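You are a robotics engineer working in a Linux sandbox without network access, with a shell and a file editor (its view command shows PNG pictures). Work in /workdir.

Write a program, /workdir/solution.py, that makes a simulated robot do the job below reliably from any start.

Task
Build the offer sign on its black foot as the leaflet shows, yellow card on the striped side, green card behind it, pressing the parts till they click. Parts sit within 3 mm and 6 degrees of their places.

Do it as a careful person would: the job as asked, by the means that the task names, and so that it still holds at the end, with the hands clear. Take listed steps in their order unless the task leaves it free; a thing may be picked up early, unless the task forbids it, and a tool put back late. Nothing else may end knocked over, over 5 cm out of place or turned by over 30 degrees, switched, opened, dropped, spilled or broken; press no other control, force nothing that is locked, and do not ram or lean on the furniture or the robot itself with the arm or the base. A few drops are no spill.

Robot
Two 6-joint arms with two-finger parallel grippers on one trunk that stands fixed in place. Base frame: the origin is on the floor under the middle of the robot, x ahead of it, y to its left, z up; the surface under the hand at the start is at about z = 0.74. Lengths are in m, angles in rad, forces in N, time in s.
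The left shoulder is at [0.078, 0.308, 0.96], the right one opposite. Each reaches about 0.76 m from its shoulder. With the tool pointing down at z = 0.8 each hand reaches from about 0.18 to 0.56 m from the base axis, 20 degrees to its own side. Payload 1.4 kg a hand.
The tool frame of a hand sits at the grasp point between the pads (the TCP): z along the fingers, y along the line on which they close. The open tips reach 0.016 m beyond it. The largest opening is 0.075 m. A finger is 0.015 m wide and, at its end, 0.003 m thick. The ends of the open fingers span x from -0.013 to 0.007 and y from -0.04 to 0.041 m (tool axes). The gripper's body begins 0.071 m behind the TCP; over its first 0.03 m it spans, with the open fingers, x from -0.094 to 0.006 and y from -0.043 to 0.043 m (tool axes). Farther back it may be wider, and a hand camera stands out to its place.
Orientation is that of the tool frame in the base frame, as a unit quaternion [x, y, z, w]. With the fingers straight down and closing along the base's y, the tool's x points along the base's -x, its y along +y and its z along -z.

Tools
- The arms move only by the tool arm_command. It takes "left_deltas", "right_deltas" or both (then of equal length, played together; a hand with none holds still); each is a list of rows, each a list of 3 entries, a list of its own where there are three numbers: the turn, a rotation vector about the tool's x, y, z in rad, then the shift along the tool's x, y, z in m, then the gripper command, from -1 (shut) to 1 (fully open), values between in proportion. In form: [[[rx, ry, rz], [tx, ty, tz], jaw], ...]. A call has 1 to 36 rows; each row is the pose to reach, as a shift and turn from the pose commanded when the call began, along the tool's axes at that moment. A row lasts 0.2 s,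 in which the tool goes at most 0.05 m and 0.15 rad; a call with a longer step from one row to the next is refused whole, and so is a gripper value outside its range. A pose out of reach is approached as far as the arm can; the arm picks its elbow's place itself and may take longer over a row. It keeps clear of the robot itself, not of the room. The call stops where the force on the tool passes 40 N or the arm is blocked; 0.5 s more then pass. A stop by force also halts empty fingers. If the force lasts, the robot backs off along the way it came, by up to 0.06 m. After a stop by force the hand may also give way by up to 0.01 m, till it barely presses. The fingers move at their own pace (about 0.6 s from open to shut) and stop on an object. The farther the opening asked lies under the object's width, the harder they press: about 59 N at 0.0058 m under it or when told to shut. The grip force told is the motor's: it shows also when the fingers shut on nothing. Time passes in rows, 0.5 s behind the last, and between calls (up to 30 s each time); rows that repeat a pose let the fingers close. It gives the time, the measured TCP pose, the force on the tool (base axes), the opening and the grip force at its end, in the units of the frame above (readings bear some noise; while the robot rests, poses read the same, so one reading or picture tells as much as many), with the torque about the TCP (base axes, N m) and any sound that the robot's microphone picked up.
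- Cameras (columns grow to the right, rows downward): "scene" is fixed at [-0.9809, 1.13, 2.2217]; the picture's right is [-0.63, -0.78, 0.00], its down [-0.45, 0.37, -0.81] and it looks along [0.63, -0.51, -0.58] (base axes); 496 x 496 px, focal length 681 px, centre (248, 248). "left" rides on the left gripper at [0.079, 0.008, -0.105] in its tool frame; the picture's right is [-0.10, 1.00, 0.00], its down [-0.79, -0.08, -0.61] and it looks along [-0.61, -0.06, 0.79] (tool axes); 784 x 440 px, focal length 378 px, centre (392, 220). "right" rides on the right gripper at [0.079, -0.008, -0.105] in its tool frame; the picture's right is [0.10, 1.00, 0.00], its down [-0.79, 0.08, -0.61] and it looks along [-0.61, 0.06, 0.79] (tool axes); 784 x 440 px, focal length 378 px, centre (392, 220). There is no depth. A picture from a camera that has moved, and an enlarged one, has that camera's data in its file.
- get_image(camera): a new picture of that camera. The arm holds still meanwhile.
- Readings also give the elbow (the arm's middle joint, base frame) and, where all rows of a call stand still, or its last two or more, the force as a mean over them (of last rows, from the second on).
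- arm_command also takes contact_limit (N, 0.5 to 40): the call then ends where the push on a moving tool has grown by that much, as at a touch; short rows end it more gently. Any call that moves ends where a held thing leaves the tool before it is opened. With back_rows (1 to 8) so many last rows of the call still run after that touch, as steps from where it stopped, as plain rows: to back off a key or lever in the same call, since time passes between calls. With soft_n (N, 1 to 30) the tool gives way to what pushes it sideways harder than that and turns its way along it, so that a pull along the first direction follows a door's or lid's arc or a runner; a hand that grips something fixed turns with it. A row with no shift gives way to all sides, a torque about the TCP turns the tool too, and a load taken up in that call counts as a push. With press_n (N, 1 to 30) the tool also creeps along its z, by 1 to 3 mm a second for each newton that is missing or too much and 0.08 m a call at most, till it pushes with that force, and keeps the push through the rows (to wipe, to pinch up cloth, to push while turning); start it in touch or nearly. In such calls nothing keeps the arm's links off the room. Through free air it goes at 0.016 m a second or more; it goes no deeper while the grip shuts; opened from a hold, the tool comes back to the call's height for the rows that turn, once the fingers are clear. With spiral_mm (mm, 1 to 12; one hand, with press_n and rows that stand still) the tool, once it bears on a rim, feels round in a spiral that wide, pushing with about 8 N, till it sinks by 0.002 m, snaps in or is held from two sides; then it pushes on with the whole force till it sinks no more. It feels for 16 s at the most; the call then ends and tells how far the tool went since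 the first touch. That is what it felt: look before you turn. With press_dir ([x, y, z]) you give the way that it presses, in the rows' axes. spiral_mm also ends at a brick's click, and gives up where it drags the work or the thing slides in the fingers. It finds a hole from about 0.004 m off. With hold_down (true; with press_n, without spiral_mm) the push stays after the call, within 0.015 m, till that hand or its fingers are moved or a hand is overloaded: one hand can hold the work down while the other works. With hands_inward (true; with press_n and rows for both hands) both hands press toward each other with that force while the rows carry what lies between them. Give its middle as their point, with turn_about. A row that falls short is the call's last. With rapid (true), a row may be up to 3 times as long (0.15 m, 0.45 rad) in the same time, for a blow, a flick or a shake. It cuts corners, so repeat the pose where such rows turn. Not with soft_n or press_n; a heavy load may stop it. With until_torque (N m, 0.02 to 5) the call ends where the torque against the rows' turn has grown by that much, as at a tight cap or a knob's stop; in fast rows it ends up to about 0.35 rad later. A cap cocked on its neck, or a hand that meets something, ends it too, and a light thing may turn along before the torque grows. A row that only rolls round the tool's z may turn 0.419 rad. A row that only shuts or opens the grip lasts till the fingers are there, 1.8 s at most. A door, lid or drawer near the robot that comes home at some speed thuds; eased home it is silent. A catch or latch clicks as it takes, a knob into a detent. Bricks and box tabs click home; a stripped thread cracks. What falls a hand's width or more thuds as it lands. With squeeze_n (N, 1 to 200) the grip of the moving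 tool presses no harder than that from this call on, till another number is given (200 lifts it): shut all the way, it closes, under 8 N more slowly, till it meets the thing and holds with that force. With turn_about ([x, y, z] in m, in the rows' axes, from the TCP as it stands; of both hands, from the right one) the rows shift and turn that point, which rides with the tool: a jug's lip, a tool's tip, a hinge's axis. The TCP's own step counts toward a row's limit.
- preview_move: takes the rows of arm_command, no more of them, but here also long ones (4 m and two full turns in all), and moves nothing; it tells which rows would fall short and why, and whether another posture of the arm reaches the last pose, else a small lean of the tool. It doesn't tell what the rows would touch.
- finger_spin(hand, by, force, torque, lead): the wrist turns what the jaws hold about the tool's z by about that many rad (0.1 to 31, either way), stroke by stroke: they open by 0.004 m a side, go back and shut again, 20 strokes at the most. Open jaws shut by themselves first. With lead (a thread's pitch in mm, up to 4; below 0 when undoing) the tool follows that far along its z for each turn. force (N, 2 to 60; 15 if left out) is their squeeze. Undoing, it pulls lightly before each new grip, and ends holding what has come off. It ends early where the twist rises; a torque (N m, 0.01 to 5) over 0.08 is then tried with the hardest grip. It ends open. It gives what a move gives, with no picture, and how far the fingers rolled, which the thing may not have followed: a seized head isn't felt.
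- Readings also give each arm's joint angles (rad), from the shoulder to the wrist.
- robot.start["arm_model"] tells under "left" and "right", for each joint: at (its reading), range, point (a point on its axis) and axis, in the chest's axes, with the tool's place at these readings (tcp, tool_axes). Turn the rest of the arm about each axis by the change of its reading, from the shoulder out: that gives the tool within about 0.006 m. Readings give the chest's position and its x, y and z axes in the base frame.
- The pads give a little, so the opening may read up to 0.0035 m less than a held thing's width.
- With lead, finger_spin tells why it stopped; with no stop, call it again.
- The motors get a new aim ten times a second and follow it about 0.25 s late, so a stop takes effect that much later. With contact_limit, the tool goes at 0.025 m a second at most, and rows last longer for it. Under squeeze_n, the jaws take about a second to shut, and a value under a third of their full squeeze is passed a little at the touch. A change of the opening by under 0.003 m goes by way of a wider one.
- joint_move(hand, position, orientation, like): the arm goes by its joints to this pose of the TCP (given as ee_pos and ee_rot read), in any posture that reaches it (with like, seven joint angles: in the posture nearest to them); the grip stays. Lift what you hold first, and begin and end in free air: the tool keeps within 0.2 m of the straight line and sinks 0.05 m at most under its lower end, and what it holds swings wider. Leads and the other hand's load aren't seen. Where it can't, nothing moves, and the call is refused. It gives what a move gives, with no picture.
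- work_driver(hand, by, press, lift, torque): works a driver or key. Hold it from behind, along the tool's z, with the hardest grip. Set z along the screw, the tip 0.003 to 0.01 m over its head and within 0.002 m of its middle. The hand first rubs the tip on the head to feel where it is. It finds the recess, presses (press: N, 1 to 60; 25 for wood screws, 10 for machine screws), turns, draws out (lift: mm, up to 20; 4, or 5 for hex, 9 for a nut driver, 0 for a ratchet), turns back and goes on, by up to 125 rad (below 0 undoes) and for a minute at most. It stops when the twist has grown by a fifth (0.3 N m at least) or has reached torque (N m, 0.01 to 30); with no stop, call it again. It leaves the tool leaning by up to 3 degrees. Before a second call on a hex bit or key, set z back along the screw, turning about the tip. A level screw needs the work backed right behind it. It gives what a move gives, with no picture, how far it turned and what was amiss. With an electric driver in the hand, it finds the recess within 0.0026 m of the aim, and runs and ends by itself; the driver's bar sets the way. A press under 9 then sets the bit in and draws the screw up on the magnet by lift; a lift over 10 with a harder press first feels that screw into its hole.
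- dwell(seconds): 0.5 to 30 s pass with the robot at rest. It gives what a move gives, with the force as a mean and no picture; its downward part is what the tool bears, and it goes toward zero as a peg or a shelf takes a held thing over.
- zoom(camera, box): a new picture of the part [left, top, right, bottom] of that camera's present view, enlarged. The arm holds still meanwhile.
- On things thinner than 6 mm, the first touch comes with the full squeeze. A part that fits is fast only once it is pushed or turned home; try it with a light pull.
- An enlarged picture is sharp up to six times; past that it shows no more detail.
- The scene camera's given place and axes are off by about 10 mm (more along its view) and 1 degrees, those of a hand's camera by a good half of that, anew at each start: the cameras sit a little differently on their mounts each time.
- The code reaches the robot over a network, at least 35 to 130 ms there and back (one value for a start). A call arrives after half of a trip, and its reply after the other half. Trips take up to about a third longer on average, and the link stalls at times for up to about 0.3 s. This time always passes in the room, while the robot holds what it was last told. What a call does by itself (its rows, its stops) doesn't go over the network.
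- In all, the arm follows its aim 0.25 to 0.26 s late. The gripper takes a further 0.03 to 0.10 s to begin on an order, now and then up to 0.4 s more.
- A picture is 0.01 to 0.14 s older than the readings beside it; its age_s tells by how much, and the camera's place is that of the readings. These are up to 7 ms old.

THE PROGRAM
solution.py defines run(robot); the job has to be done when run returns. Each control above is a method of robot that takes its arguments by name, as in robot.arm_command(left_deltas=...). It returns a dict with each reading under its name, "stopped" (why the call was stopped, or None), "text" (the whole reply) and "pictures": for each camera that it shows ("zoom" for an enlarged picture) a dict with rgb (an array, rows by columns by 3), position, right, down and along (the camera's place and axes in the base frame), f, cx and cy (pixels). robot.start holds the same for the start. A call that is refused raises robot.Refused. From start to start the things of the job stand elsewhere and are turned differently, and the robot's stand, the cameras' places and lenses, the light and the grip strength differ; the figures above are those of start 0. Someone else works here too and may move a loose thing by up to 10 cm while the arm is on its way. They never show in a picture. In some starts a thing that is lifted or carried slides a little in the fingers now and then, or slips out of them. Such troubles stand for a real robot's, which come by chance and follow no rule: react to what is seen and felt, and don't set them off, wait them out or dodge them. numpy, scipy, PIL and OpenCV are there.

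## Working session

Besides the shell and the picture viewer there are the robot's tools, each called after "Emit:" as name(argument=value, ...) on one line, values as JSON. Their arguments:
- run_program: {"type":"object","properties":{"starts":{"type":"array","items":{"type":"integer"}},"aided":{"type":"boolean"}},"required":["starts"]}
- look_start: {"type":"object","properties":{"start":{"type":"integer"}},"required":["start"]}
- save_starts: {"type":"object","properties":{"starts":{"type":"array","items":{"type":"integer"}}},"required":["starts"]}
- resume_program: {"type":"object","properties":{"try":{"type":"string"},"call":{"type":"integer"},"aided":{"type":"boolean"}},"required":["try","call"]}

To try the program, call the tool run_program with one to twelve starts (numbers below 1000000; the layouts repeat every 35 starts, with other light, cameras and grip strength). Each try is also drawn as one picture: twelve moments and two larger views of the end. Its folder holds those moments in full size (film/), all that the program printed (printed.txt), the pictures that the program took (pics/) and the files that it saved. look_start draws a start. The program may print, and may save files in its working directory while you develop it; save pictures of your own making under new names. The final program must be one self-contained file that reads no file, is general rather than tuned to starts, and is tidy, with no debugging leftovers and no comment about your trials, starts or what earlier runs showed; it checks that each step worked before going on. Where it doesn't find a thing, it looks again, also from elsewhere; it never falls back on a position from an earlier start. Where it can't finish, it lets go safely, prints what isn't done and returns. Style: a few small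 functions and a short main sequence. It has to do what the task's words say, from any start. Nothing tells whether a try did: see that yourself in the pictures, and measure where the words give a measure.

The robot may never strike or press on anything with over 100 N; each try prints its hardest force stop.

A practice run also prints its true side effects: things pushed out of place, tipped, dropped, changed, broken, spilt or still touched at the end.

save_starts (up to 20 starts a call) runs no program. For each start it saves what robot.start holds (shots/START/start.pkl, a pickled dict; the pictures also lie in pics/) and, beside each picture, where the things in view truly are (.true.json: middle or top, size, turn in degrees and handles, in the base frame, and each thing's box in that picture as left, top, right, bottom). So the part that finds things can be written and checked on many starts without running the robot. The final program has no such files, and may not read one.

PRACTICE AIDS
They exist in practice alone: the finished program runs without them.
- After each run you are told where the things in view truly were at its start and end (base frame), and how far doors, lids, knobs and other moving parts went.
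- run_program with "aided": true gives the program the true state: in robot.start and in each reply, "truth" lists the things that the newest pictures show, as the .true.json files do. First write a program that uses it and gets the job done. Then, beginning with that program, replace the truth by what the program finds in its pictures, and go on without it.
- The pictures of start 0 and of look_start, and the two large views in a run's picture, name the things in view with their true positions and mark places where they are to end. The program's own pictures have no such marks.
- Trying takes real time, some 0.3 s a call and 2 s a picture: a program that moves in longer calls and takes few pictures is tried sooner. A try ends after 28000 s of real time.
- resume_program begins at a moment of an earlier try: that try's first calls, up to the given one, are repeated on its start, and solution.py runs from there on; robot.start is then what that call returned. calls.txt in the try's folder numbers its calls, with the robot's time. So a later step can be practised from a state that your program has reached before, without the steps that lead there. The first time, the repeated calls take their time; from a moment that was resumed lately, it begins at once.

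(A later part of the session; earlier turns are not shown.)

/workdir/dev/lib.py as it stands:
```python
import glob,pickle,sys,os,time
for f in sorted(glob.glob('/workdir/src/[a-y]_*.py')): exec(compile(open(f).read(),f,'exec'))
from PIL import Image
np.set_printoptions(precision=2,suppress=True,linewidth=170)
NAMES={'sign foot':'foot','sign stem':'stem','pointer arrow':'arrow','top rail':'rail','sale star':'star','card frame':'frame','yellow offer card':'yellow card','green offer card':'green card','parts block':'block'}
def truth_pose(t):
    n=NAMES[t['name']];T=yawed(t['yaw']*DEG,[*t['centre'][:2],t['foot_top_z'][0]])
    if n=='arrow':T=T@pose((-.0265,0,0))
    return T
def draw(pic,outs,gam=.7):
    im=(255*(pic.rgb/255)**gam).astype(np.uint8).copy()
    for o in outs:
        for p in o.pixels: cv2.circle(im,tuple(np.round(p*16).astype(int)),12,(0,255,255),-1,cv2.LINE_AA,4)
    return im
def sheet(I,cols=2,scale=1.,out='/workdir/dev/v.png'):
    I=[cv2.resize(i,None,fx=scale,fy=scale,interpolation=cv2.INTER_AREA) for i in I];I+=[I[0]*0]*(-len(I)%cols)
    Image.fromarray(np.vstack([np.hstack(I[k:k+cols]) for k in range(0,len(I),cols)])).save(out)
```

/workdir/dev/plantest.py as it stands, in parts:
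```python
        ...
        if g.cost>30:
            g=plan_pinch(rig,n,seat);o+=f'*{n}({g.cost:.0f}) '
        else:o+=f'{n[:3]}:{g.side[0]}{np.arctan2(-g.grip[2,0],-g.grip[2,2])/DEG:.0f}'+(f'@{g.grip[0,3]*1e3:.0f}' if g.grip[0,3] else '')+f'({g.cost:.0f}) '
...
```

```bash
cd /workdir && sed -i "s/g=plan_pinch(rig,n,seat);o+=f'\*{n}({g.cost:.0f}) '/m=plan_shift(rig,n,seat);o+=f'*{n}({m and round(m.cost)}) '/" dev/plantest.py && (OMP_NUM_THREADS=1 python3 dev/plantest.py $(seq 0 2 34) > /tmp/pa.txt 2>&1 & OMP_NUM_THREADS=1 python3 dev/plantest.py $(seq 1 2 33) > /tmp/pb.txt 2>&1; wait); cat /tmp/pa.txt /tmp/pb.txt | sort -n | cut -c1-160
```

```text
0 24s r3 0.12->0.49,-0.23,-150 ste:r20(1) arr:r15(4) fra:r40@54(9) gre:r30(2) yel:r40(4) rai:r25(1) sta:r25(2) 
1 24s r3 0.10->0.42,-0.16,0 ste:r20(1) arr:r5(4) fra:r30@54(8) gre:r25(1) yel:r30(4) rai:r25(1) sta:r15(3) 
2 24s r4 0.17->0.54,-0.26,15 ste:r25(1) arr:r35(2) fra:r40@54(9) gre:r30(2) yel:r45(4) rai:r25(1) sta:r25(2) 
3 23s r3 0.02->0.47,-0.18,15 ste:r20(1) arr:r10(3) fra:r25@54(8) gre:r25(2) yel:r30@-20(5) rai:r25(1) sta:r25(2) 
4 32s stay ste:l20(1) arr:l-10(11) fra:l25@6(4) gre:r40(2) yel:l35(5) rai:l30(2) sta:l25(3) 
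5 20s l6 0.18->0.40,0.00,-75 ste:l25(1) arr:r30(3) fra:l25@-54(7) gre:l30(2) yel:l30(4) rai:r30(2) sta:l45(15) 
6 28s stay ste:r25(1) arr:r20(3) fra:r25@-6(4) gre:l55(5) yel:l55(5) rai:r15(3) sta:r35(10) 
7 31s stay ste:r20(1) arr:r15(3) fra:l25(6) gre:l50(5) yel:l50(6) rai:r25(3) sta:r30(10) 
8 31s r3 0.07->0.39,-0.04,-165 ste:r20(1) arr:l20(5) fra:l25@6(5) gre:r35(2) yel:r55(4) rai:r20(1) sta:l-20(6) 
9 29s r4 0.11->0.37,-0.08,150 ste:r20(1) arr:l15(4) fra:l25@6(4) gre:l35(2) yel:l35(4) rai:r-10@-42(15) sta:r25(3) 
10 29s r3 0.01->0.44,-0.09,150 ste:r20(1) arr:r25(3) fra:r30@54(8) gre:l45(3) yel:l45(4) rai:r25(2) sta:r-5(6) 
11 26s r3 0.05->0.40,-0.15,15 ste:r20(1) arr:r0(4) fra:r25(5) gre:r25(1) yel:r20@-20(5) rai:r25(2) sta:r40(4) 
12 27s r4 0.26->0.31,0.03,-120 ste:r25(1) arr:r45(4) fra:l25(6) gre:r25(1) yel:r35(4) rai:r10(3) sta:r25(2) 
13 26s r4 0.08->0.31,-0.10,120 ste:r15(1) arr:r-10(5) fra:r25(7) gre:l30(2) yel:l35(4) rai:r15(2) sta:r10(14) 
14 22s r4 0.07->0.44,-0.08,0 ste:r25(1) arr:r25(3) fra:l35@54(8) gre:r25(4) yel:l55(6) rai:r25(1) sta:r45(4) 
15 27s stay ste:l20(1) arr:l25(3) fra:l25@6(4) gre:r45(2) yel:r55(5) rai:l30(2) sta:l45(12) 
16 27s l3 0.05->0.40,0.06,15 ste:l20(1) arr:l-5(6) fra:l25@6(4) gre:l25(2) yel:l30(4) rai:r30(2) sta:r35(3) 
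17 22s r3 0.20->0.33,-0.04,-60 ste:r20(1) arr:r-5(6) fra:l25@6(4) gre:l25(1) yel:l30(4) rai:r20(2) sta:r35(9) 
18 12s r4 0.16->0.54,-0.30,-165 ste:r25(1) arr:r35(2) fra:r45@54(10) gre:r35(2) yel:r55(5) rai:r25(1) sta:r30(3) 
19 25s r5 0.08->0.51,-0.16,-150 ste:r25(1) arr:r25(3) fra:r35@54(9) gre:r30(2) yel:r40(4) rai:r25(2) sta:r30(2) 
20 22s r5 0.25->0.43,-0.21,15 ste:r20(1) arr:r30(2) fra:l50@54(9) gre:r50(4) yel:r70(9) rai:r10(2) sta:r25(2) 
21 25s r4 0.27->0.29,-0.04,-90 ste:r20(1) arr:l0(5) fra:l25@-54(7) gre:l25(2) yel:l30(4) rai:r20(1) sta:r35(3) 
22 31s r4 0.05->0.42,-0.02,120 ste:r20(1) arr:l10(11) fra:l25@6(4) gre:l30(2) yel:l35(4) rai:l25(2) sta:l30(2) 
23 24s r3 0.16->0.44,-0.23,-165 ste:r25(1) *arrow(None) fra:l55@54(10) gre:r35(2) yel:r45(4) rai:r25(1) sta:r25(2) 
24 20s r4 0.02->0.49,-0.10,-15 ste:r20(1) arr:r25(2) fra:r45@54(9) gre:r50@-20(6) yel:l55@-20(6) rai:r25(2) sta:r40(3) 
25 28s r4 0.20->0.33,-0.20,0 ste:r15(1) arr:r20(3) fra:l35@54(8) gre:r25(1) yel:r35(4) rai:r15(1) sta:r10(3) 
26 17s r4 0.06->0.49,-0.15,15 ste:r25(1) arr:r25(3) fra:l50@54(9) gre:r25(2) yel:r55@-20(8) rai:r20(2) sta:r25(2) 
27 23s r4 0.22->0.37,-0.09,150 ste:r25(1) arr:l25(3) fra:l40@54(9) gre:l35(2) yel:l35(4) rai:l30(2) sta:r20(3) 
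28 25s stay ste:r20(1) arr:r25(3) fra:r25@54(7) gre:r40(3) yel:r35(5) rai:r30(2) sta:r30(3) 
29 30s r4 0.08->0.51,-0.24,180 ste:r20(1) arr:r35(2) fra:r25(6) gre:r30(1) yel:r40(3) rai:r25(2) sta:r30(2) 
30 27s r3 0.03->0.42,-0.15,180 ste:r20(1) arr:r-5(6) fra:r25(5) gre:r20@-20(3) yel:r15(5) rai:r5(3) sta:r25(2) 
31 27s stay ste:r15(1) arr:r-5(6) fra:r35@54(7) gre:l60(6) yel:r35(6) rai:r10(4) sta:r25(3) 
32 26s r4 0.09->0.49,-0.29,120 ste:r20(1) arr:r25(3) fra:r25@-6(4) gre:r30(3) yel:r35(5) rai:r0(5) sta:r-10(5) 
33 31s l3 0.05->0.34,0.03,-60 ste:l25(1) arr:r15(3) fra:l25@6(4) gre:l25(2) yel:l25(4) *rail(None) sta:r-10(9) 
34 28s l4 0.08->0.42,0.06,150 ste:l25(1) arr:l25(3) fra:l25@6(4) gre:l25(2) yel:l25(4) rai:l30(2) sta:l30(2) 
```

```bash
cd /workdir && ls && wc -l src/*.py && ls dev && ls runs | tail -20
```

```text
dev
pics
runs
shots
solution.py
src
start0
   162 src/a_geom.py
   125 src/b_shape.py
   109 src/c_parts.py
   190 src/d_see.py
   128 src/e_world.py
   191 src/f_rig.py
   224 src/g_find.py
   318 src/h_plan.py
   445 src/i_job.py
  1892 total
armrect.py
armview.py
at.py
b0.pkl
b1.pkl
b2.py
base.py
build.py
bundle.py
card.sh
cat.py
dims.py
drop.sh
ed.py
exp1.py
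exp2.py
exp3.py
exp4.py
exp5.py
exp6.py
exp7.py
fall.py
falltest.py
fing.py
fric.py
ft2.py
hue_off.py
kerr.py
kerr2.py
kin.py
label.py
last.py
layouts.png
layouts.py
lg.sh
lib.py
mk.sh
models.py
mont.py
o.txt
old
pic.py
pics.py
pinchtest.py
plantest.py
pt.sh
rect.py
replay.py
resid.py
show.py
spot_off.py
stat.pkl
stat.py
state.py
stiff.py
sum.py
t1.py
t10.py
t11.py
t2.py
t3.py
t4.py
t5.py
t6.py
t7.py
t8.py
t9.py
tail.py
tintcmp.py
v.png
v1.png
045_start137
045_start138
045_start139
046_start107
047_start106
047_start110
047_start128
047_start138
048_start108
048_start109
048_start111
048_start112
048_start113
048_start114
048_start115
048_start116
048_start117
048_start118
048_start119
048_start163
```

```bash
cd /workdir && cat src/h_plan.py
```

```text
# ---------------------------------------------------------------- planning

JAW_ROOM = 0.022
ARM_ROOM = 0.015
WAY_IN = 0.055
# goal, turn: where the part can be set in this grip, if anywhere, and in which symmetric turn; axial: the hand comes along its fingers.
Grasp = collections.namedtuple('Grasp', 'cost name side grip width turn goal axial', defaults=(None, None, None, np.eye(4), None, False))


def find_path(world, fixtures, side, goal):
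    """Joint angles to pass on the way to the goal. Near its ends the path may come as close to things as they do."""
    start, scene = world.joints[side], world.scene()
    load = {name: inv(world.where(side)) @ scene.pop(name) for name in list(scene) if world.carrier(name) == side}
    things, robot = placed(scene) + fixtures, world.arm(OTHER[side])

    def probe(q):
        bodies = world.arm(side, q)
        tool = bodies[2][1]
        bodies += placed({name: tool @ T for name, T in load.items()})
        return min(clearance(bodies, things), clearance(bodies, robot, 0.04) - ARM_ROOM), tool
    ends = [probe(start), probe(goal)]
    if ends[1][0] < -0.012:
        raise Trouble(f'there is no room for the {side} arm')

    def shortfall(path, limit):
        worst = 0.0
        for a, b in zip([start] + path, path):
            for q in np.linspace(a, b, int(abs(b - a) @ (30, 30, 20, 16, 14, 7)) + 3)[1:]:
                free, tool = probe(q)
                worst = max(worst, min([0.02] + [least - 0.002 + 0.2 * gap(tool, end)[0] for least, end in ends]) - free)
                if worst > limit or room(q) < -0.1:
                    return np.inf
        return worst

    def lifted(height):
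        return [world.joints_for(side, raised(T, max(0.0, height - T[2, 3]))).clip(JOINT_LOW + 0.05, JOINT_HIGH - 0.05) for _, T in ends]
    random, best = np.random.default_rng(0), (0.007, None)
    heights = np.arange(min(T[2, 3] for _, T in ends) + 0.03, 1.16, 0.03)
    paths = [[]] + [lifted(z) for z in heights] + [[a, HOME[side], b] for a, b in map(lifted, heights[::2])]
    for _ in range(150):
        a, b = lifted(random.uniform(0.8, 1.15))
        paths.append([a, ((a + b) / 2 + random.normal(0, 0.3, 6)).clip(JOINT_LOW + 0.1, JOINT_HIGH - 0.1), b])
    for k, path in enumerate(paths):
        detour = 2 * MM * (1 - np.exp(-k / 40))
        if detour >= best[0]:
            break
        best = min(best, (detour + shortfall(path + [goal], best[0] - detour), path + [goal]), key=lambda item: item[0])
    log('  path', side, k, best[1] and len(best[1]), round(max(0, best[0] / MM - 0.6), 1))  #D
    if best[1] is None:
        raise Trouble(f'no free way for the {side} arm')
    return best[1]


def strain(world, side, tools):
    """How awkward these tool poses are for the arm's joints; infinite out of reach."""
    q = world.joints_for(side, tools)
    cost = 2 * np.exp(-room(q).clip(0) / 0.15) + (q[..., 4] / (55 * DEG)) ** 2 + 8 * np.exp(-((q[..., 2] - FOREARM_SKEW) / 0.3) ** 2)
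    return np.where(room(q) > 0.04, cost, np.inf)


def posture_cost(world, side, tools, lift):
    """The strain at these tool poses and over them; a tool that leans a little forward is best."""
    lean = np.arctan2(-tools[..., 2, 0], -tools[..., 2, 2])
    return ((lean - 25 * DEG) / (35 * DEG)) ** 2 + 40 * tools[..., 2, 1] ** 2 + strain(world, side, tools) + strain(world, side, raised(tools, lift))


def crowding_cost(rig, side, tool, width, bodies):
    """How near the arm comes to things with its tool there; infinite if it touches."""
    world = rig.world
    arm = world.arm(side, world.joints_for(side, tool), width)
    fingers, rest = clearance(arm[:2], bodies), clearance(arm[2:], bodies + rig.room) - 0.002
    if min(fingers, rest, clearance(arm[:2], rig.room) + 0.5 * MM) < 0.8 * MM:
        return np.inf
    guarded = [world.arm(side, world.joints_for(side, raised(tool, z)), OPEN, as_read=True) for z in (0, 0.04) if tool[0, 3] < 0.33]
    trunk = min([clearance(arm[:3], rig.room[1:2]) for arm in guarded], default=0.03) - 0.005
    return 4 * np.exp(-fingers / 0.003) + 4 * np.exp(-rest / 0.006) + 4 * np.exp(-trunk / 0.005) if trunk > 0 else np.inf


def pick_costs(rig, scene, name, side, grips, costs):
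    """The costs of these grips where the part lies now, with more for crowded ones and for those that were tried before."""
    for grasp in rig.tried:
        if (grasp.name, grasp.side) == (name, side):
            costs = costs + 1.5 * (np.sum(grips.poses[:, :3, :3] * grasp.grip[:3, :3], (1, 2)) > 2.96)
    for k in np.flatnonzero(costs < 30):
        costs[k] += crowding_cost(rig, side, scene[name] @ grips.poses[k], min(OPEN, grips.widths[k] + JAW_ROOM), placed(scene))
    return np.where(costs < 30, costs, np.inf)


def grip_costs(rig, scene, name):
    """For each hand, the cost of taking the part from above in each grip that can set it."""
    grips = PARTS[name].grips
    return {side: pick_costs(rig, scene, name, side, grips, grips.costs + posture_cost(rig.world, side, scene[name] @ grips.poses, 0.03)) for side in SIDES}


def place_costs(rig, name, side, goals):
    """The cost of each symmetric turn and grip at these goals, by reach alone. A stretched arm is too unsteady for a tight fit."""
    part = PARTS[name]
    tools = (goals[..., None, :, :] @ part.turns)[..., None, :, :] @ part.grips.poses
    stretch = (1.1 - rig.world.joints_for(side, raised(tools, part.entry))[..., 2]).clip(0)
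    return posture_cost(rig.world, side, tools, max(0.03, part.clear + 0.015)) + 8 * stretch * (MM / part.play) ** 3


def plan_grasp(rig, scene, name, goal, picks=None):
    """The cheapest way to take a part from where it stands to a goal; its cost is infinite if there is none."""
    part, bodies, best = PARTS[name], placed(scene | {name: goal}), Grasp(np.inf, name)
    for side, costs in (picks or grip_costs(rig, scene, name)).items():
        costs = costs + place_costs(rig, name, side, goal)
        for turn, k in zip(*np.unravel_index(np.argsort(costs, None), costs.shape)):
            if costs[turn, k] >= best.cost:
                break
            grip, width = part.grips.poses[k], part.grips.widths[k]
            cost = costs[turn, k] + crowding_cost(rig, side, raised(goal, part.short) @ part.turns[turn] @ grip, width + 0.012, bodies)
            if cost < best.cost:
                best = Grasp(cost, name, side, grip, width, part.turns[turn], goal)
    return best


def plan_regrasp(rig, name):
    """The cheapest way to hold a part where it sits."""
    grips, picks = PARTS[name].grips, grip_costs(rig, rig.world.scene(), name)
    side = min(SIDES, key=lambda side: picks[side].min())
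    k = np.argmin(picks[side])
    return Grasp(picks[side][k], name, side, grips.poses[k], grips.widths[k])


def seat_on(foot, name):
    part = PARTS[name]
    return foot if name == 'foot' else seat_on(foot, part.mate) @ part.seat


def free_spots(rig, scene, name):
    """Upright poses on the bare table with room round the part, and how crowded each is."""
    shape, others = SHAPES[name], placed({other: T for other, T in scene.items() if other != name})
    x, y = np.mgrid[0.15:0.7:0.005, -0.45:0.45:0.005]
    cells = np.stack([x, y, np.full_like(x, TABLE)], -1)
    points = cells.reshape(-1, 3)
    bare = cv2.medianBlur(open_table(rig, points).reshape(x.shape).astype(np.uint8), 5)
    free = cv2.distanceTransform(np.pad(bare, 1), cv2.DIST_L2, 3)[1:-1, 1:-1] * 0.005 + 0.01
    for other, T in others:
        hull = cv2.convexHull(np.round((apply(T, other.corners)[:, 1::-1] - cells[0, 0, 1::-1]) / 0.005).astype(np.int32))
        free = np.minimum(free, cv2.distanceTransform(cv2.fillConvexPoly(np.ones_like(bare), hull, 0), cv2.DIST_L2, 3) * 0.005)
    spots = np.array([yawed(yaw * DEG, cell) for cell in cells[20:80:3, 30:150:3].reshape(-1, 3) for yaw in range(0, 360, 15)])
    (x0, y0, _), (x1, y1, _) = shape.corners.min(0), shape.corners.max(0)
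    cover = np.array([(a, b, 0, 1) for a in np.linspace(x0, x1, 7) for b in np.linspace(y0, y1, 5)])
    at = np.round(((spots @ cover.T)[:, :2] - cells[0, 0, :2, None]) / 0.005).astype(int)
    least = free[at[:, 0].clip(0, x.shape[0] - 1), at[:, 1].clip(0, x.shape[1] - 1)].min(1)
    return spots[least > 0.022], 8 * np.exp(-least[least > 0.022] / 0.02)


def in_the_way(scene, name, goal):
    """Whether something stands in the straight, low way of the part to the goal."""
    start, others = raised(scene[name], 0.02), placed({other: T for other, T in scene.items() if other != name})
    step = to_twist(inv(scene[name]) @ goal)
    return clearance([(SHAPES[name], start @ from_twist(step * share)) for share in np.linspace(0.1, 0.9, 9)], others) < 0.015


def plan_foot(rig):
    """A move of the foot to where all parts are easiest to set, or None if it may as well stay."""
    scene = rig.world.scene()
    picks = {name: grip_costs(rig, scene, name) for name in PARTS}
    spots, costs = free_spots(rig, scene, 'foot')
    costs += 8 * norm(spots[:, :2, 3] - scene['foot'][:2, 3]) + 15 * norm(spots[:, :2, 3] - (0.4, 0))
    shortlist = np.argsort(costs)[:1200]
    spots, costs = spots[shortlist], costs[shortlist]
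    rough = costs.copy()
    for name in PARTS:
        by_hand = [(picks[name][side] + place_costs(rig, name, side, seat_on(spots, name))).min((1, 2)) for side in SIDES]
        rough += np.minimum(np.min(by_hand, 0), 200 if name == 'foot' else 25)

    def building_cost(foot):
        now, total = scene | {'foot': foot}, 0.0
        for name in STEPS:
            total += min(plan_grasp(rig, now, name, seat_on(foot, name)).cost, 25 if name in BEACONS else 60)
            now[name] = seat_on(foot, name)
            if name == 'frame':
                total += min(plan_grasp(rig, now, name, now[name]).cost, 60)
        return total
    best = (building_cost(scene['foot']) + 15 * norm(scene['foot'][:2, 3] - (0.4, 0)) - 3, None)
    log('  foot stays', round(best[0], 1))  #D
    for _ in range(min(6, len(spots))):
        k = np.argmin(rough)
        move = plan_grasp(rig, scene, 'foot', spots[k], picks['foot'])
        total = costs[k] + move.cost + building_cost(spots[k]) + 12 * in_the_way(scene, 'foot', spots[k])
        log('  foot to', spots[k][:2, 3].round(3), round(np.arctan2(spots[k][1, 0], spots[k][0, 0]) / DEG), round(rough[k], 1), round(total, 1))  #D
        best = min(best, (total, move), key=lambda item: item[0])
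        rough[(norm(spots[:, :3, 3] - spots[k, :3, 3]) < 0.04) & (spots[:, :3, 0] @ spots[k, :3, 0] > 0.9)] = np.inf
    return best[1]


def plan_shift(rig, name, seat):
    """A move of the part to a spot on the table from which it can be taken and set in one grip, or None."""
    scene, grips = rig.world.scene(), PARTS[name].grips
    picks, (spots, costs) = grip_costs(rig, scene, name), free_spots(rig, scene, name)
    shortlist = np.argsort(costs + 15 * norm(spots[:, :2, 3] - (0.4, 0)))[:1200]
    spots, costs, best = spots[shortlist], costs[shortlist], (40, None)
    there = [(picks[side] + place_costs(rig, name, side, spots)).min((1, 2)) for side in SIDES]
    onward = [(grips.costs + posture_cost(rig.world, side, spots[:, None] @ grips.poses, 0.03) + place_costs(rig, name, side, seat).min(0)).min(1) for side in SIDES]
    for k in np.argsort(costs + np.min(there, 0) + np.min(onward, 0))[:36:3]:
        move = plan_grasp(rig, scene, name, spots[k], picks)
        if costs[k] + move.cost < best[0]:
            best = min(best, (costs[k] + move.cost + 2 * plan_grasp(rig, scene | {name: spots[k]}, name, seat).cost, move), key=lambda item: item[0])
    log('NOTE shift', round(best[0], 1), best[1] and best[1].goal[:2, 3].round(3))  #D
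    return best[1]


def plan_meeting(rig, giver, seat):
    """Where the part in the giver's grasp is best handed over, and the other hand's grasp: one that can set it, if there is any."""
    world, name, part, side = rig.world, giver.name, PARTS[giver.name], OTHER[giver.side]
    random, scene = np.random.default_rng(len(rig.tried)), placed(world.scene(name))
    places = np.tile(np.eye(4), (12000, 1, 1))
    places[:, :3, :3] = Rotation.from_quat(random.normal(size=(len(places), 4))).as_matrix()
    places[:, :3, 3] = random.uniform((0.3, -0.2, 0.88), (0.52, 0.2, 1.15), (len(places), 3))
    places = places @ inv(giver.grip)
    giving = sum(strain(world, giver.side, drawn_back(places @ giver.grip, way)) for way in (0, WAY_IN))
    places, giving = places[giving < 6], giving[giving < 6]
    setting = part.grips.costs + place_costs(rig, name, side, seat)
    options = [Grasp(setting[turn, k], name, side, part.grips.poses[k], part.grips.widths[k], part.turns[turn], seat, True)
               for k, turn in enumerate(setting.argmin(0)) if setting[turn, k] < 25]
    options += [Grasp(30 + cost, name, side, grip, width, axial=True) for grip, width, cost in zip(*vars(part.pinches).values())][::3]
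    best = (np.inf, None, None)
    for taker in sorted(options, key=lambda grasp: grasp.cost):
        if taker.cost + 2 > best[0]:
            break
        costs = taker.cost + giving + sum(strain(world, side, drawn_back(places @ taker.grip, way)) for way in (0, WAY_IN))
        if taker.goal is not None:
            costs += crowding_cost(rig, side, raised(seat, part.short) @ taker.turn @ taker.grip, taker.width + 0.012, scene + placed({name: seat}))
        for k in np.argsort(costs)[:6]:
            if costs[k] < best[0]:
                best = min(best, (costs[k] + meeting_cost(rig, places[k], (giver, taker), scene), places[k], taker), key=lambda item: item[0])
    return best


def meeting_cost(rig, place, grasps, scene):
    """How near two arms that hold a part at this place come to each other and to things, also as either draws back."""
    world, cost, part = rig.world, 0.0, placed({grasps[0].name: place})
    for ways in ((0, 0), (0, WAY_IN), (WAY_IN, 0)):
        stances = [(grasp.side, world.joints_for(grasp.side, drawn_back(place @ grasp.grip, way)), min(OPEN, grasp.width + JAW_ROOM)) for grasp, way in zip(grasps, ways)]
        first, second = (world.arm(*stance) for stance in stances)
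        read = [world.arm(*stance, as_read=True) for stance in stances]
        least = min(clearance(first, second), clearance(*read), clearance(first + second + part, scene + rig.room) - 0.01,
                    clearance(read[0][:4] + read[1][:4], rig.room[1:2]) - 0.005, clearance(second[2:], part), 10 * clearance(second[:2], part))
        if least < 0.006:
            return np.inf
        cost += 6 * np.exp(-least / 0.008)
    return cost


def plan_pinch(rig, name, seat):
    """A way to pick the part up however it lies, such that the other hand can take it over."""
    world, scene, found = rig.world, rig.world.scene(), []
    grips = PARTS[name].pinches + PARTS[name].grips
    rises = (scene[name] @ grips.poses)[:, 2]
    lowest = rises[:, 3] + 0.016 * rises[:, 2] - 0.005 * abs(rises[:, 0]) - np.minimum(OPEN, grips.widths + JAW_ROOM) / 2 * abs(rises[:, 1])
    short = (TABLE + 1.8 * MM - lowest).clip(0) / np.maximum(-rises[:, 2], 0.3)
    grips.poses[:, :3, 3] -= short[:, None] * grips.poses[:, :3, 2]
    for side in SIDES:
        costs = grips.costs + np.where(short < 0.014, 400 * short, np.inf) + sum(strain(world, side, drawn_back(scene[name] @ grips.poses, way)) for way in (0, 0.03))
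        costs = pick_costs(rig, scene, name, side, grips, costs)
        for k in np.argsort(costs)[:6]:
            if costs[k] < np.inf:
                grasp = Grasp(costs[k], name, side, grips.poses[k], grips.widths[k], axial=True)
                found.append((costs[k] + plan_meeting(rig, grasp, seat)[0], grasp))
                log('  pinch', side, k // 72, k % 72, round(costs[k], 1), round(found[-1][0], 1))  #D
                if found[-1][0] < costs[k] + 20:
                    break
    cost, grasp = min(found, key=lambda item: item[0], default=(np.inf, Grasp(np.inf, name)))
    return grasp._replace(cost=cost)


def plan_drag(rig, name):
    """A hand, and the stroke in which its shut fingertips drag the part clear of things and into easy reach; None if there is none."""
    world, shape, T = rig.world, SHAPES[name], rig.world.where(name)
    others, grounded = placed(world.scene(name)), raised(T, TABLE + 0.005 - apply(T, shape.corners)[:, 2].min())
    ways, tips, best = [], [], (np.inf, None)
    for aside in (-0.02, 0.02) if name == 'rail' else (0,):
        plumb = apply(T, shape.core + (aside, 0, 0)) + np.outer(np.linspace(0.05, 0, 100), UP)
        tips.append(plumb[np.argmax(shape.distance(apply(inv(T), plumb)) < 0)])
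    for angle, length in itertools.product(np.arange(24) * 15 * DEG, (0.04, 0.07, 0.1)):
        way = apply(yawed(angle), (length, 0, 0))
        if open_table(rig, ((apply(T, shape.corners) + 1.2 * way) * (1, 1, 0) + TABLE * UP)).all():
            squeeze = clearance([(shape, pose(way * share + 3 * MM * UP) @ T) for share in (0.3, 0.6, 1)], others, 0.0)
            ways.append((8 * np.exp(-clearance([(shape, pose(way) @ grounded)], others) / 0.02) - 8000 * squeeze + 30 * norm((T[:3, 3] + way)[:2] - (0.36, 0)), way))
    ways.sort(key=lambda item: item[0])
    for tip, (cost, way), side, yaw, tilt in itertools.product(tips, ways[:8], SIDES, range(-160, 180, 20), (0, 20, 35, 48)):
        stroke = np.array([drawn_back(pointing(tip + way * share, yaw * DEG, tilt * DEG), 0.016) for share in (0, 0.5, 1)])
        if (cost := cost + strain(world, side, stroke).sum()) < best[0]:
            best = min(best, (cost + sum(crowding_cost(rig, side, tool, 0.0, others) for tool in stroke), (side, stroke)), key=lambda item: item[0])
    log('NOTE drag', round(best[0], 1), best[1] and (best[1][0], best[1][1][::2, :3, 3].round(3).tolist(), best[1][1][0, :3, 2].round(2)))  #D
    return best[1]


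def plan_watch(rig, side, points, across):
    """Joint angles from which that hand's camera sees these points well, across that direction."""
    world, target = rig.world, points.mean(0)
    mount, scene = world.local[side + ' camera'], placed(world.scene())
    others = world.arm(OTHER[side])
    views = []
    for yaw, dip, off, distance in itertools.product(range(-180, 180, 12), (18, 27, 36), (21, 42), (0.27, 0.32, 0.38, 0.45)):
        T = pointing((0, 0, 0), yaw * DEG, (90 - dip - off) * DEG)
        sight = apply(T, (-np.sin(off * DEG), 0, np.cos(off * DEG)))
        T[:3, 3] = target - distance * sight - apply(T, mount[:3, 3])
        cost = 8 * distance + abs(dip - 24) / 20 + 4 * (unit(sight[:2]) @ unit(across[:2])) ** 2
        views.append((cost, T))
    costs, tools = (np.array(column) for column in zip(*views))
    q = world.joints_for(side, tools)
    costs += np.where(room(q) > 0.08, 0.4 * norm(q - HOME[side]) + 2 * (q[:, 2] < STRETCHED), np.inf)
    best = (np.inf, HOME[side])
    for k in np.argsort(costs):
        if costs[k] >= best[0]:
            break
        arm = world.arm(side, q[k], OPEN)
        if clearance(arm, others, 0.05) > 0.045 and clearance(arm, scene + rig.room) > 0.028:
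            eye = apply(arm[2][1], mount[:3, 3])
            covered = hidden(points + 0.015 * unit(eye - points), eye, arm[:3] + others + scene, 1 * MM).mean()
            best = min(best, (costs[k] + 8 * covered, q[k]), key=lambda item: item[0])
    return best[1]
```

```bash
cd /workdir && cat src/i_job.py
```

```text
# ---------------------------------------------------------------- looking

IN_HAND = spread(1.5, 0.3, 1.5, 0.5, 2, 0.5)
SLIDE = spread(6, 0.5, 6, 1, 10, 1)
PUSHED = spread(15, 15, 0.3, 0.1, 0.1, 10)
SEATED = spread(0.5, 0.5, 1, 0.8, 0.8, 1.5)
ASKEW = spread(1.5, 1.5, 5, 3, 3, 4)
ATTEMPTS = 7


def corners(world, names, margin=0.008):
    points = np.vstack([apply(world.where(name), SHAPES[name].corners) for name in names])
    return np.vstack([points + margin * UP, points - margin * UP])


def look(rig, sides, names, framed=None):
    """Measures these things, each after what it rests on, in one picture from each of these hands."""
    world, seen = rig.world, {}
    pictures = [rig.shoot(side, corners(world, framed or names)) for side in sides]
    for name in [thing for name in names for thing in world.stack(name)]:
        if name not in seen:
            base = world.base[name]
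            seen[name] = rig.measure(pictures, name, SLIDE if base in SIDES else PUSHED if base is None else ASKEW)
    return seen


def survey(rig):
    world = rig.world
    for name, (place, doubt) in ON_BLOCK.items():
        world.put(name, 'block', pose(place), doubt)
    find(rig, list(BEACONS))
    look(rig, SIDES, list(ON_BLOCK), list(ON_BLOCK) + ['block'])
    rig.room.append((LEAFLET, pose((corners(world, world.scene())[:, 0].max() + 0.02, 0, 0))))


# ---------------------------------------------------------------- taking and moving

def empty_first(rig):
    return sorted(SIDES, key=lambda side: bool(rig.held(side)))


def go_home(rig):
    for side in empty_first(rig):
        rig.travel(side, HOME[side])


def withdrawn(rig, side, tool, distance):
    """The tool pose drawn back by this distance, as far as the arm reaches: upward, or along the fingers if it came that way."""
    way = -tool[:3, 2] if rig.axial[side] else UP
    while distance > 0.01 and room(rig.world.joints_for(side, pose(distance * way) @ tool)) < 0.02:
        distance -= 0.005
    return pose(distance * way) @ tool


def withdraw(rig, side, distance, pace):
    rig.glide(side, withdrawn(rig, side, rig.world.where(side), distance), pace)


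def approach(rig, grasp, stop):
    """Brings the open hand to the part, looking at it on the way, till it is this far short of the grip."""
    world, side, name = rig.world, grasp.side, grasp.name
    planned = world.where(name)
    rig.grip(side, min(OPEN, grasp.width + JAW_ROOM))
    rig.travel(side, world.joints_for(side, withdrawn(rig, side, planned @ grasp.grip, WAY_IN)))
    for distance in (0.022, stop, stop):
        seen = any(any(look(rig, [eye], [name], world.stack(name)[-2:]).values()) for eye in (side, OTHER[side]))
        moved, turned = gap(planned, world.where(name))
        if not seen or moved > 0.015 or turned > 12 * DEG:
            raise Trouble(f'the {name} is not where it was')
        tool = withdrawn(rig, side, world.where(name) @ grasp.grip, distance)
        if gap(world.where(side), tool)[0] > 4 * MM:
            rig.glide(side, tool, 0.008)
        rig.settle(side, tool, 0.8 * MM if distance == stop else 2 * MM)


def close_on(rig, grasp):
    """Takes hold of a part; for one that lies flat the fingertips go right down onto the table."""
    world, side, name = rig.world, grasp.side, grasp.name
    if grasp.cost == np.inf:
        raise Trouble(f'no way to take hold of the {name}')
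    log('STEP', name, round(grasp.cost, 1), grasp.side, grasp.grip[:3, 3], round(np.arctan2(-grasp.grip[2, 0], -grasp.grip[2, 2]) / DEG))  #D
    rig.tried.append(grasp)
    rig.axial[side], flat = grasp.axial, apply(world.where(name), SHAPES[name].corners)[:, 2].max() < TABLE + 0.008
    if not world.carrier(name):
        rig.travel(OTHER[side], HOME[OTHER[side]])
    approach(rig, grasp, 0.004 * flat)
    if flat:
        rig.glide(side, drawn_back(world.where(name) @ grasp.grip, -0.006), 0.002)
    rig.grip(side, 0.0)
    log('gripped', name, world.width[side])  #D
    if not -0.004 < world.width[side] - grasp.width < min(0.002, 0.3 * grasp.width):
        raise Trouble(f'the fingers missed the {name}')
    world.put(name, side, inv(grasp.turn @ grasp.grip), IN_HAND * (1 + grasp.axial))
    rig.holding = grasp._replace(grip=grasp.turn @ grasp.grip)


def take(rig, grasp, lift):
    close_on(rig, grasp)
    withdraw(rig, grasp.side, lift, 0.008)
    look(rig, SIDES, [grasp.name])


def let_go(rig, side):
    rig.drive(side, [rig.world.joints[side]], hold=1)
    rig.grip(side, min(OPEN, rig.world.width[side] + 0.016))
    withdraw(rig, side, 0.045, 0.01)


def hand_over(rig, name):
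    """Passes the part to the other hand in mid-air."""
    world, giver = rig.world, rig.world.carrier(name)
    cost, place, grasp = plan_meeting(rig, rig.holding._replace(grip=inv(world.local[name])), seat_of(world, name))
    if cost == np.inf:
        raise Trouble(f'no way to hand the {name} over')
    log('NOTE meeting', round(cost, 1), place[:3, 3])  #D
    rig.travel(grasp.side, HOME[grasp.side])
    rig.travel(giver, world.joints_for(giver, place @ inv(world.local[name])), 0.03)
    look(rig, [giver], [name])
    close_on(rig, grasp)
    rig.axial[giver] = True
    let_go(rig, giver)
    look(rig, SIDES, [name])
    rig.travel(giver, HOME[giver])


def drag(rig, name, side, stroke):
    """Drags a part that cannot be gripped where it lies, pressing lightly on it with the shut fingertips."""
    world, planned = rig.world, rig.world.where(name)
    go_home(rig)
    rig.grip(side, 0.0)
    rig.travel(side, world.joints_for(side, raised(stroke[0], 0.03)))
    look(rig, [side], [name])
    shift = world.where(name)[:3, 3] - planned[:3, 3]
    if norm(shift) < 0.015:
        stroke = pose(shift) @ stroke
        rig.glide(side, raised(stroke[0], 0.006), 0.005)
        rig.settle(side, raised(stroke[0], 0.006), 2 * MM)
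        rig.drive(side, [rig.pushing(side, rig.joints_for(side, tool), -5) for tool in stroke], 0.005)
        rig.glide(side, raised(stroke[-1], 0.04), 0.01)
    rig.travel(side, HOME[side])
    rig.grip(side, OPEN)
    find(rig, [name])


def put_down(rig, name, goal):
    """Sets the held part on the table."""
    world, side = rig.world, rig.world.carrier(name)
    rig.travel(side, world.joints_for(side, raised(goal, 0.02) @ inv(world.local[name])), 0.02)
    look(rig, [side], [name])
    tool = goal @ inv(world.local[name])
    rig.glide(side, raised(tool, 0.004), 0.008)
    rig.settle(side, raised(tool, 0.004), 1.5 * MM)
    rig.glide(side, raised(tool, -0.004), 0.002)
    world.put(name, None, goal, 3 * ON_TABLE)
    let_go(rig, side)
    if not look(rig, [side], [name])[name]:
        raise Trouble(f'the {name} does not stand where it was put')


def set_aside(rig, name):
    """Lays the held part on the nearest free bit of table, upright if its grip allows."""
    world, side, grip = rig.world, rig.world.carrier(name), inv(rig.world.local[name])
    tool = grip if grip[2, 2] < -0.3 else DOWN
    lowest = min(apply(tool @ inv(grip), SHAPES[name].corners)[:, 2].min(), tool[2, 3] - 0.018)
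    spots, costs = free_spots(rig, world.scene(), name)
    tools = spots @ raised(tool, 0.002 - lowest)
    costs = costs + strain(world, side, tools) + 10 * norm(tools[:, :2, 3] - world.where(side)[:2, 3])
    tool = next((tool for tool in tools[np.argsort(costs)] if crowding_cost(rig, side, tool, OPEN, placed(world.scene(name))) < 2), None)
    if tool is None:
        raise Trouble(f'no room to lay the {name} down')
    rig.axial[side] = False
    rig.travel(side, world.joints_for(side, raised(tool, 0.02)), 0.02)
    rig.glide(side, tool, 0.004)
    rig.lose(name)
    let_go(rig, side)


# ---------------------------------------------------------------- setting a part

def seat_of(world, name, height=0.0):
    return world.where(PARTS[name].mate) @ raised(PARTS[name].seat, height)


def offset(world, name):
    """The part's twist away from its seat."""
    return to_twist(inv(seat_of(world, name)) @ world.where(name))


def over_seat(world, name, height):
    """The tool pose that holds the part at this height over its seat."""
    return seat_of(world, name, height) @ inv(world.local[name])


def watch(rig, name):
    """Both cameras measure the part and its mate."""
    mate = PARTS[name].mate
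    seen = look(rig, SIDES, [mate, name])
    log('  off', name, (offset(rig.world, name) / spread(1, 1, 1, 1, 1, 1)).round(2),  #D
        (np.sqrt(np.diag(rig.world.between(PARTS[name].mate, name)[1])) / spread(1, 1, 1, 1, 1, 1)).round(2))  #D
    for thing in (mate, name):
        if not seen[thing]:
            raise Trouble(f'the {thing} is not seen where it should be')


def post_watcher(rig, name, across):
    """Posts the free hand's camera where it sees the part and its mate, across that hand's present line of sight."""
    world, side = rig.world, OTHER[rig.world.carrier(name)]
    points = np.vstack([apply(world.where(thing), SHAPES[thing].dots[::3]) for thing in (name, PARTS[name].mate)])
    points = points[abs(points[:, 2] - world.where(name)[2, 3] + 0.007) < 0.04]
    rig.grip(side, OPEN)
    rig.travel(side, plan_watch(rig, side, points, world.where(across + ' camera')[:3, 3] - points.mean(0)))
    world.loosen(name, 0.5 * IN_HAND)
    watch(rig, name)


def bring(rig, name):
    """Holds the part over its place."""
    world, part, side = rig.world, PARTS[name], rig.world.carrier(name)
    rig.axial[side] = False
    rig.travel(side, world.joints_for(side, over_seat(world, name, part.clear + 0.014)), 0.03)
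    post_watcher(rig, name, side)
    rig.glide(side, over_seat(world, name, part.clear + 0.008), 0.005)
    rig.settle(name, seat_of(world, name, part.clear + 0.008), 1.5 * MM)


def sink(rig, name, heights, trim, pace):
    """Aims the held part at these heights over its seat, with a trim for the joints; gives the height that it gets to."""
    world, side = rig.world, rig.world.carrier(name)
    rig.drive(side, [rig.joints_for(side, over_seat(world, name, height)) + trim for height in heights], pace, hold=1)
    log('  sink' if len(heights) == 1 else '    swoop', round(heights[-1] / MM, 1), (offset(world, name) / spread(1, 1, 1, 1, 1, 1)).round(2), np.round(LAST[side + '_contact_force'], 1), (trim / DEG).round(2))  #D
    return offset(world, name)[2]


def line_up(rig, name, trim, aside):
    """Lowers the part to just over the opening, trimming the command until both cameras see it arrive there.

    It always comes from above, so that the joints' friction is the same as on its way in.
    """
    world, part, side = rig.world, PARTS[name], rig.world.carrier(name)
    hover = part.entry + 0.0025

    def miss():
        off = offset(world, name) - np.r_[aside, hover, 0, 0, 0]
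        return max(norm(off[:2]) + part.span * abs(off[5]), 0.3 * abs(off[2]), 0.04 * norm(off[3:5]))
    for k in range(14):
        sink(rig, name, (hover + 0.008, hover), trim, 0.002)
        if miss() < part.play * (1.2 + k / 8) or k % 5 == 4:
            watch(rig, name)
            if miss() < part.play * (1 + k / 8):
                break
        goal = seat_of(world, name, hover) @ pose((*aside, 0)) @ inv(world.local[name])
        trim = trim + 0.6 * (world.joints_for(side, goal) - world.joints[side])
    return trim


def enter(rig, name):
    """Lowers the part lightly into the opening; where it lands on the rim, it looks from elsewhere and tries again, more and more widely."""
    part, trim = PARTS[name], np.zeros(6)
    for k in range(12):
        trim = line_up(rig, name, trim, 0.1 * MM * k * np.array([np.cos(2.4 * k), np.sin(2.4 * k)]))
        if sink(rig, name, [part.entry - 0.006], trim, 0.7 * MM) < part.entry - 0.0028:
            return trim
        rig.world.loosen(name, 0.15 * IN_HAND)
        if k % 3 == 1:
            sink(rig, name, [part.entry + 0.01], trim, 0.003)
            post_watcher(rig, name, OTHER[rig.world.carrier(name)])
    raise Trouble(f'the {name} would not go in')


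def slide_down(rig, name, trim):
    part = PARTS[name]
    for height in np.linspace(part.entry - 0.007, part.short, int((part.entry - part.short) / 0.009) + 1)[1:]:
        if sink(rig, name, [height], trim, 0.003) > height + 0.011:
            raise Trouble(f'the {name} jams')


def press_home(rig, name, catches):
    """Pushes the held part down, harder and harder till so many catches are shut, or lightly if it has none; then lets go."""
    world, side, part = rig.world, rig.world.carrier(name), PARTS[name]
    q = rig.joints_for(side, over_seat(world, name, part.short))
    for force in (5, 9, 14, 20) if part.snaps else () if part.short else (4,):
        if part.snaps and rig.catches >= catches:
            break
        rig.drive(side, [rig.pushing(side, q, -force, world.where(name)[:3, 3])], 0.003, hold=2)
        log('  press', force, (offset(world, name) / spread(1, 1, 1, 1, 1, 1)).round(2), LAST[side + '_mean force'], rig.catches)  #D
    rig.drive(side, [world.joints[side]], 0.006)
    world.put(name, part.mate, part.seat, SEATED)
    let_go(rig, side)
    watch(rig, name)
    log('SET', name, rig.catches)  #D


def is_seated(world, name, high=0.002):
    off = offset(world, name)
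    return not world.carrier(name) and norm(off[:2]) < 0.0025 and abs(off[2]) < high and norm(off[3:]) < 5 * DEG


# ---------------------------------------------------------------- the job

def best_grasp(rig, name):
    seat = seat_of(rig.world, name)
    grasp = plan_grasp(rig, rig.world.scene(), name, seat)
    return grasp if grasp.cost < 30 else min(grasp, plan_pinch(rig, name, seat), key=lambda grasp: grasp.cost)


def make_handy(rig, name):
    """Sets a part that lies awkwardly down elsewhere, or drags it there; true if it did."""
    upright = abs(rig.world.where(name)[2, 2]) > 0.8
    if upright and name in BEACONS and (move := plan_shift(rig, name, seat_of(rig.world, name))):
        take(rig, move, 0.03)
        put_down(rig, name, move.goal)
    elif (name == 'rail' or not upright) and (plan := plan_drag(rig, name)):
        drag(rig, name, *plan)
    else:
        return False
    return True


def can_set(rig, name):
    """Whether the part, as it now sits in the fingers, can be brought over its seat and into it."""
    world, part = rig.world, PARTS[name]
    reach = [room(world.joints_for(rig.holding.side, over_seat(world, name, height))) for height in (part.short, part.clear + 0.014)]
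    return rig.holding.goal is not None and min(reach) > 0


def fetch(rig, name):
    """Gets the part into a grip in which it can be set, by way of the table or the other hand if it lies awkwardly."""
    world, part = rig.world, PARTS[name]
    if not world.carrier(name):
        grasp = best_grasp(rig, name)
        if grasp.cost > 22 and make_handy(rig, name):
            grasp = best_grasp(rig, name)
        take(rig, grasp, max(0.03, part.clear + 0.015 - offset(world, name)[2]) if world.base[name] == part.mate else 0.03)
    for _ in range(4):
        if can_set(rig, name):
            return
        hand_over(rig, name)
    raise Trouble(f'no grip in which to set the {name}')


def back_off(rig):
    """Draws both hands away from things, as far as they can go; a hand that still holds a part keeps it."""
    world = rig.world
    for side in empty_first(rig):
        if rig.held(side) and world.width[side] < 0.15 * rig.holding.width:
            rig.lose(rig.held(side))
        name = rig.held(side)
        if not name and not rig.jaw[side]:
            rig.grip(side, min(OPEN, world.width[side] + 0.016))
        with contextlib.suppress(Trouble):
            if name in STEPS and 'foot' in world.base and norm(offset(world, name)[:2]) < 0.01:
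                withdraw(rig, side, max(0.02, PARTS[name].clear + 0.02 - offset(world, name)[2]), 0.006)
            elif clearance(world.arm(side), placed(world.scene(name))) < 0.02:
                withdraw(rig, side, 0.045, 0.006)


def recover(rig, name):
    """Backs off and finds the foot and the part anew; a part that is not seen in the hand is given up and looked for."""
    world = rig.world
    back_off(rig)
    if world.carrier(name):
        world.loosen(name, SLIDE)
        if not look(rig, SIDES, [name])[name]:
            go_home(rig)
            set_aside(rig, name)
    roots = dict.fromkeys(world.stack(thing)[0] for thing in ('foot', name))
    find(rig, [root for root in roots if not world.carrier(root)])
    if not world.carrier(name) and not look(rig, SIDES, [name])[name]:
        find(rig, [name])
    go_home(rig)


def persist(rig, step, name):
    """Does a step; after a mishap it recovers and tries again."""
    for attempt in range(ATTEMPTS):
        try:
            if attempt:
                recover(rig, name)
            return step(rig, name)
        except (Trouble, rig.robot.Refused) as trouble:
            log('TROUBLE', name, trouble)  #D
            if attempt == ATTEMPTS - 1:
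                raise


def draw_near(rig, name):
    """Drags a part into reach if neither hand could grip it where it stands, even with nothing round it."""
    picks = grip_costs(rig, {name: rig.world.where(name)}, name)
    if all(costs.min() == np.inf for costs in picks.values()) and (plan := plan_drag(rig, name)):
        drag(rig, name, *plan)


def place_foot(rig, name):
    """Moves the foot to where both arms can work on it, unless it stands well."""
    if not rig.world.carrier(name) and (move := plan_foot(rig)):
        take(rig, move, 0.02)
    if rig.world.carrier(name):
        put_down(rig, name, rig.holding.goal)


def add_part(rig, name):
    """Sets a part; then it, and any below it, is pressed again while it stands proud or a catch is open."""
    world, catches = rig.world, sum(PARTS[step].snaps for step in STEPS[:STEPS.index(name) + 1])
    if not is_seated(world, name, high=0.006):
        fetch(rig, name)
        bring(rig, name)
        slide_down(rig, name, enter(rig, name))
        press_home(rig, name, catches)
    for thing in [name] + world.stack(PARTS[name].mate)[:0:-1]:
        if not is_seated(world, thing, high=0.006):
            raise Trouble(f'the {thing} is not in its place')
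        if not is_seated(world, thing) or PARTS[thing].snaps and rig.catches < catches:
            close_on(rig, plan_regrasp(rig, thing))
            press_home(rig, thing, catches)
    if not is_seated(world, name) or rig.catches < catches:
        raise Trouble(f'the {name} is not home')
    if world.base[name] is None:
        world.put(name, PARTS[name].mate, PARTS[name].seat, SEATED)


def stand_down(rig):
    """Lays down what is still held and takes both hands out of the way."""
    for side in empty_first(rig):
        try:
            back_off(rig)
            if rig.held(side):
                set_aside(rig, rig.held(side))
            rig.travel(side, HOME[side])
        except (Trouble, rig.robot.Refused) as trouble:
            print(f'The {side} hand stays where it is: {trouble}.')


def run(robot):
    rig, to_do = Rig(robot), list(STEPS)
    try:
        survey(rig)
        persist(rig, draw_near, 'rail')
        persist(rig, place_foot, 'foot')
        while to_do:
            persist(rig, add_part, to_do[0])
            del to_do[0]
        print('The sign is built.')
    except (Trouble, robot.Refused) as trouble:
        print(f'Not set: {", ".join(to_do)} ({trouble}).')
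    stand_down(rig)
```

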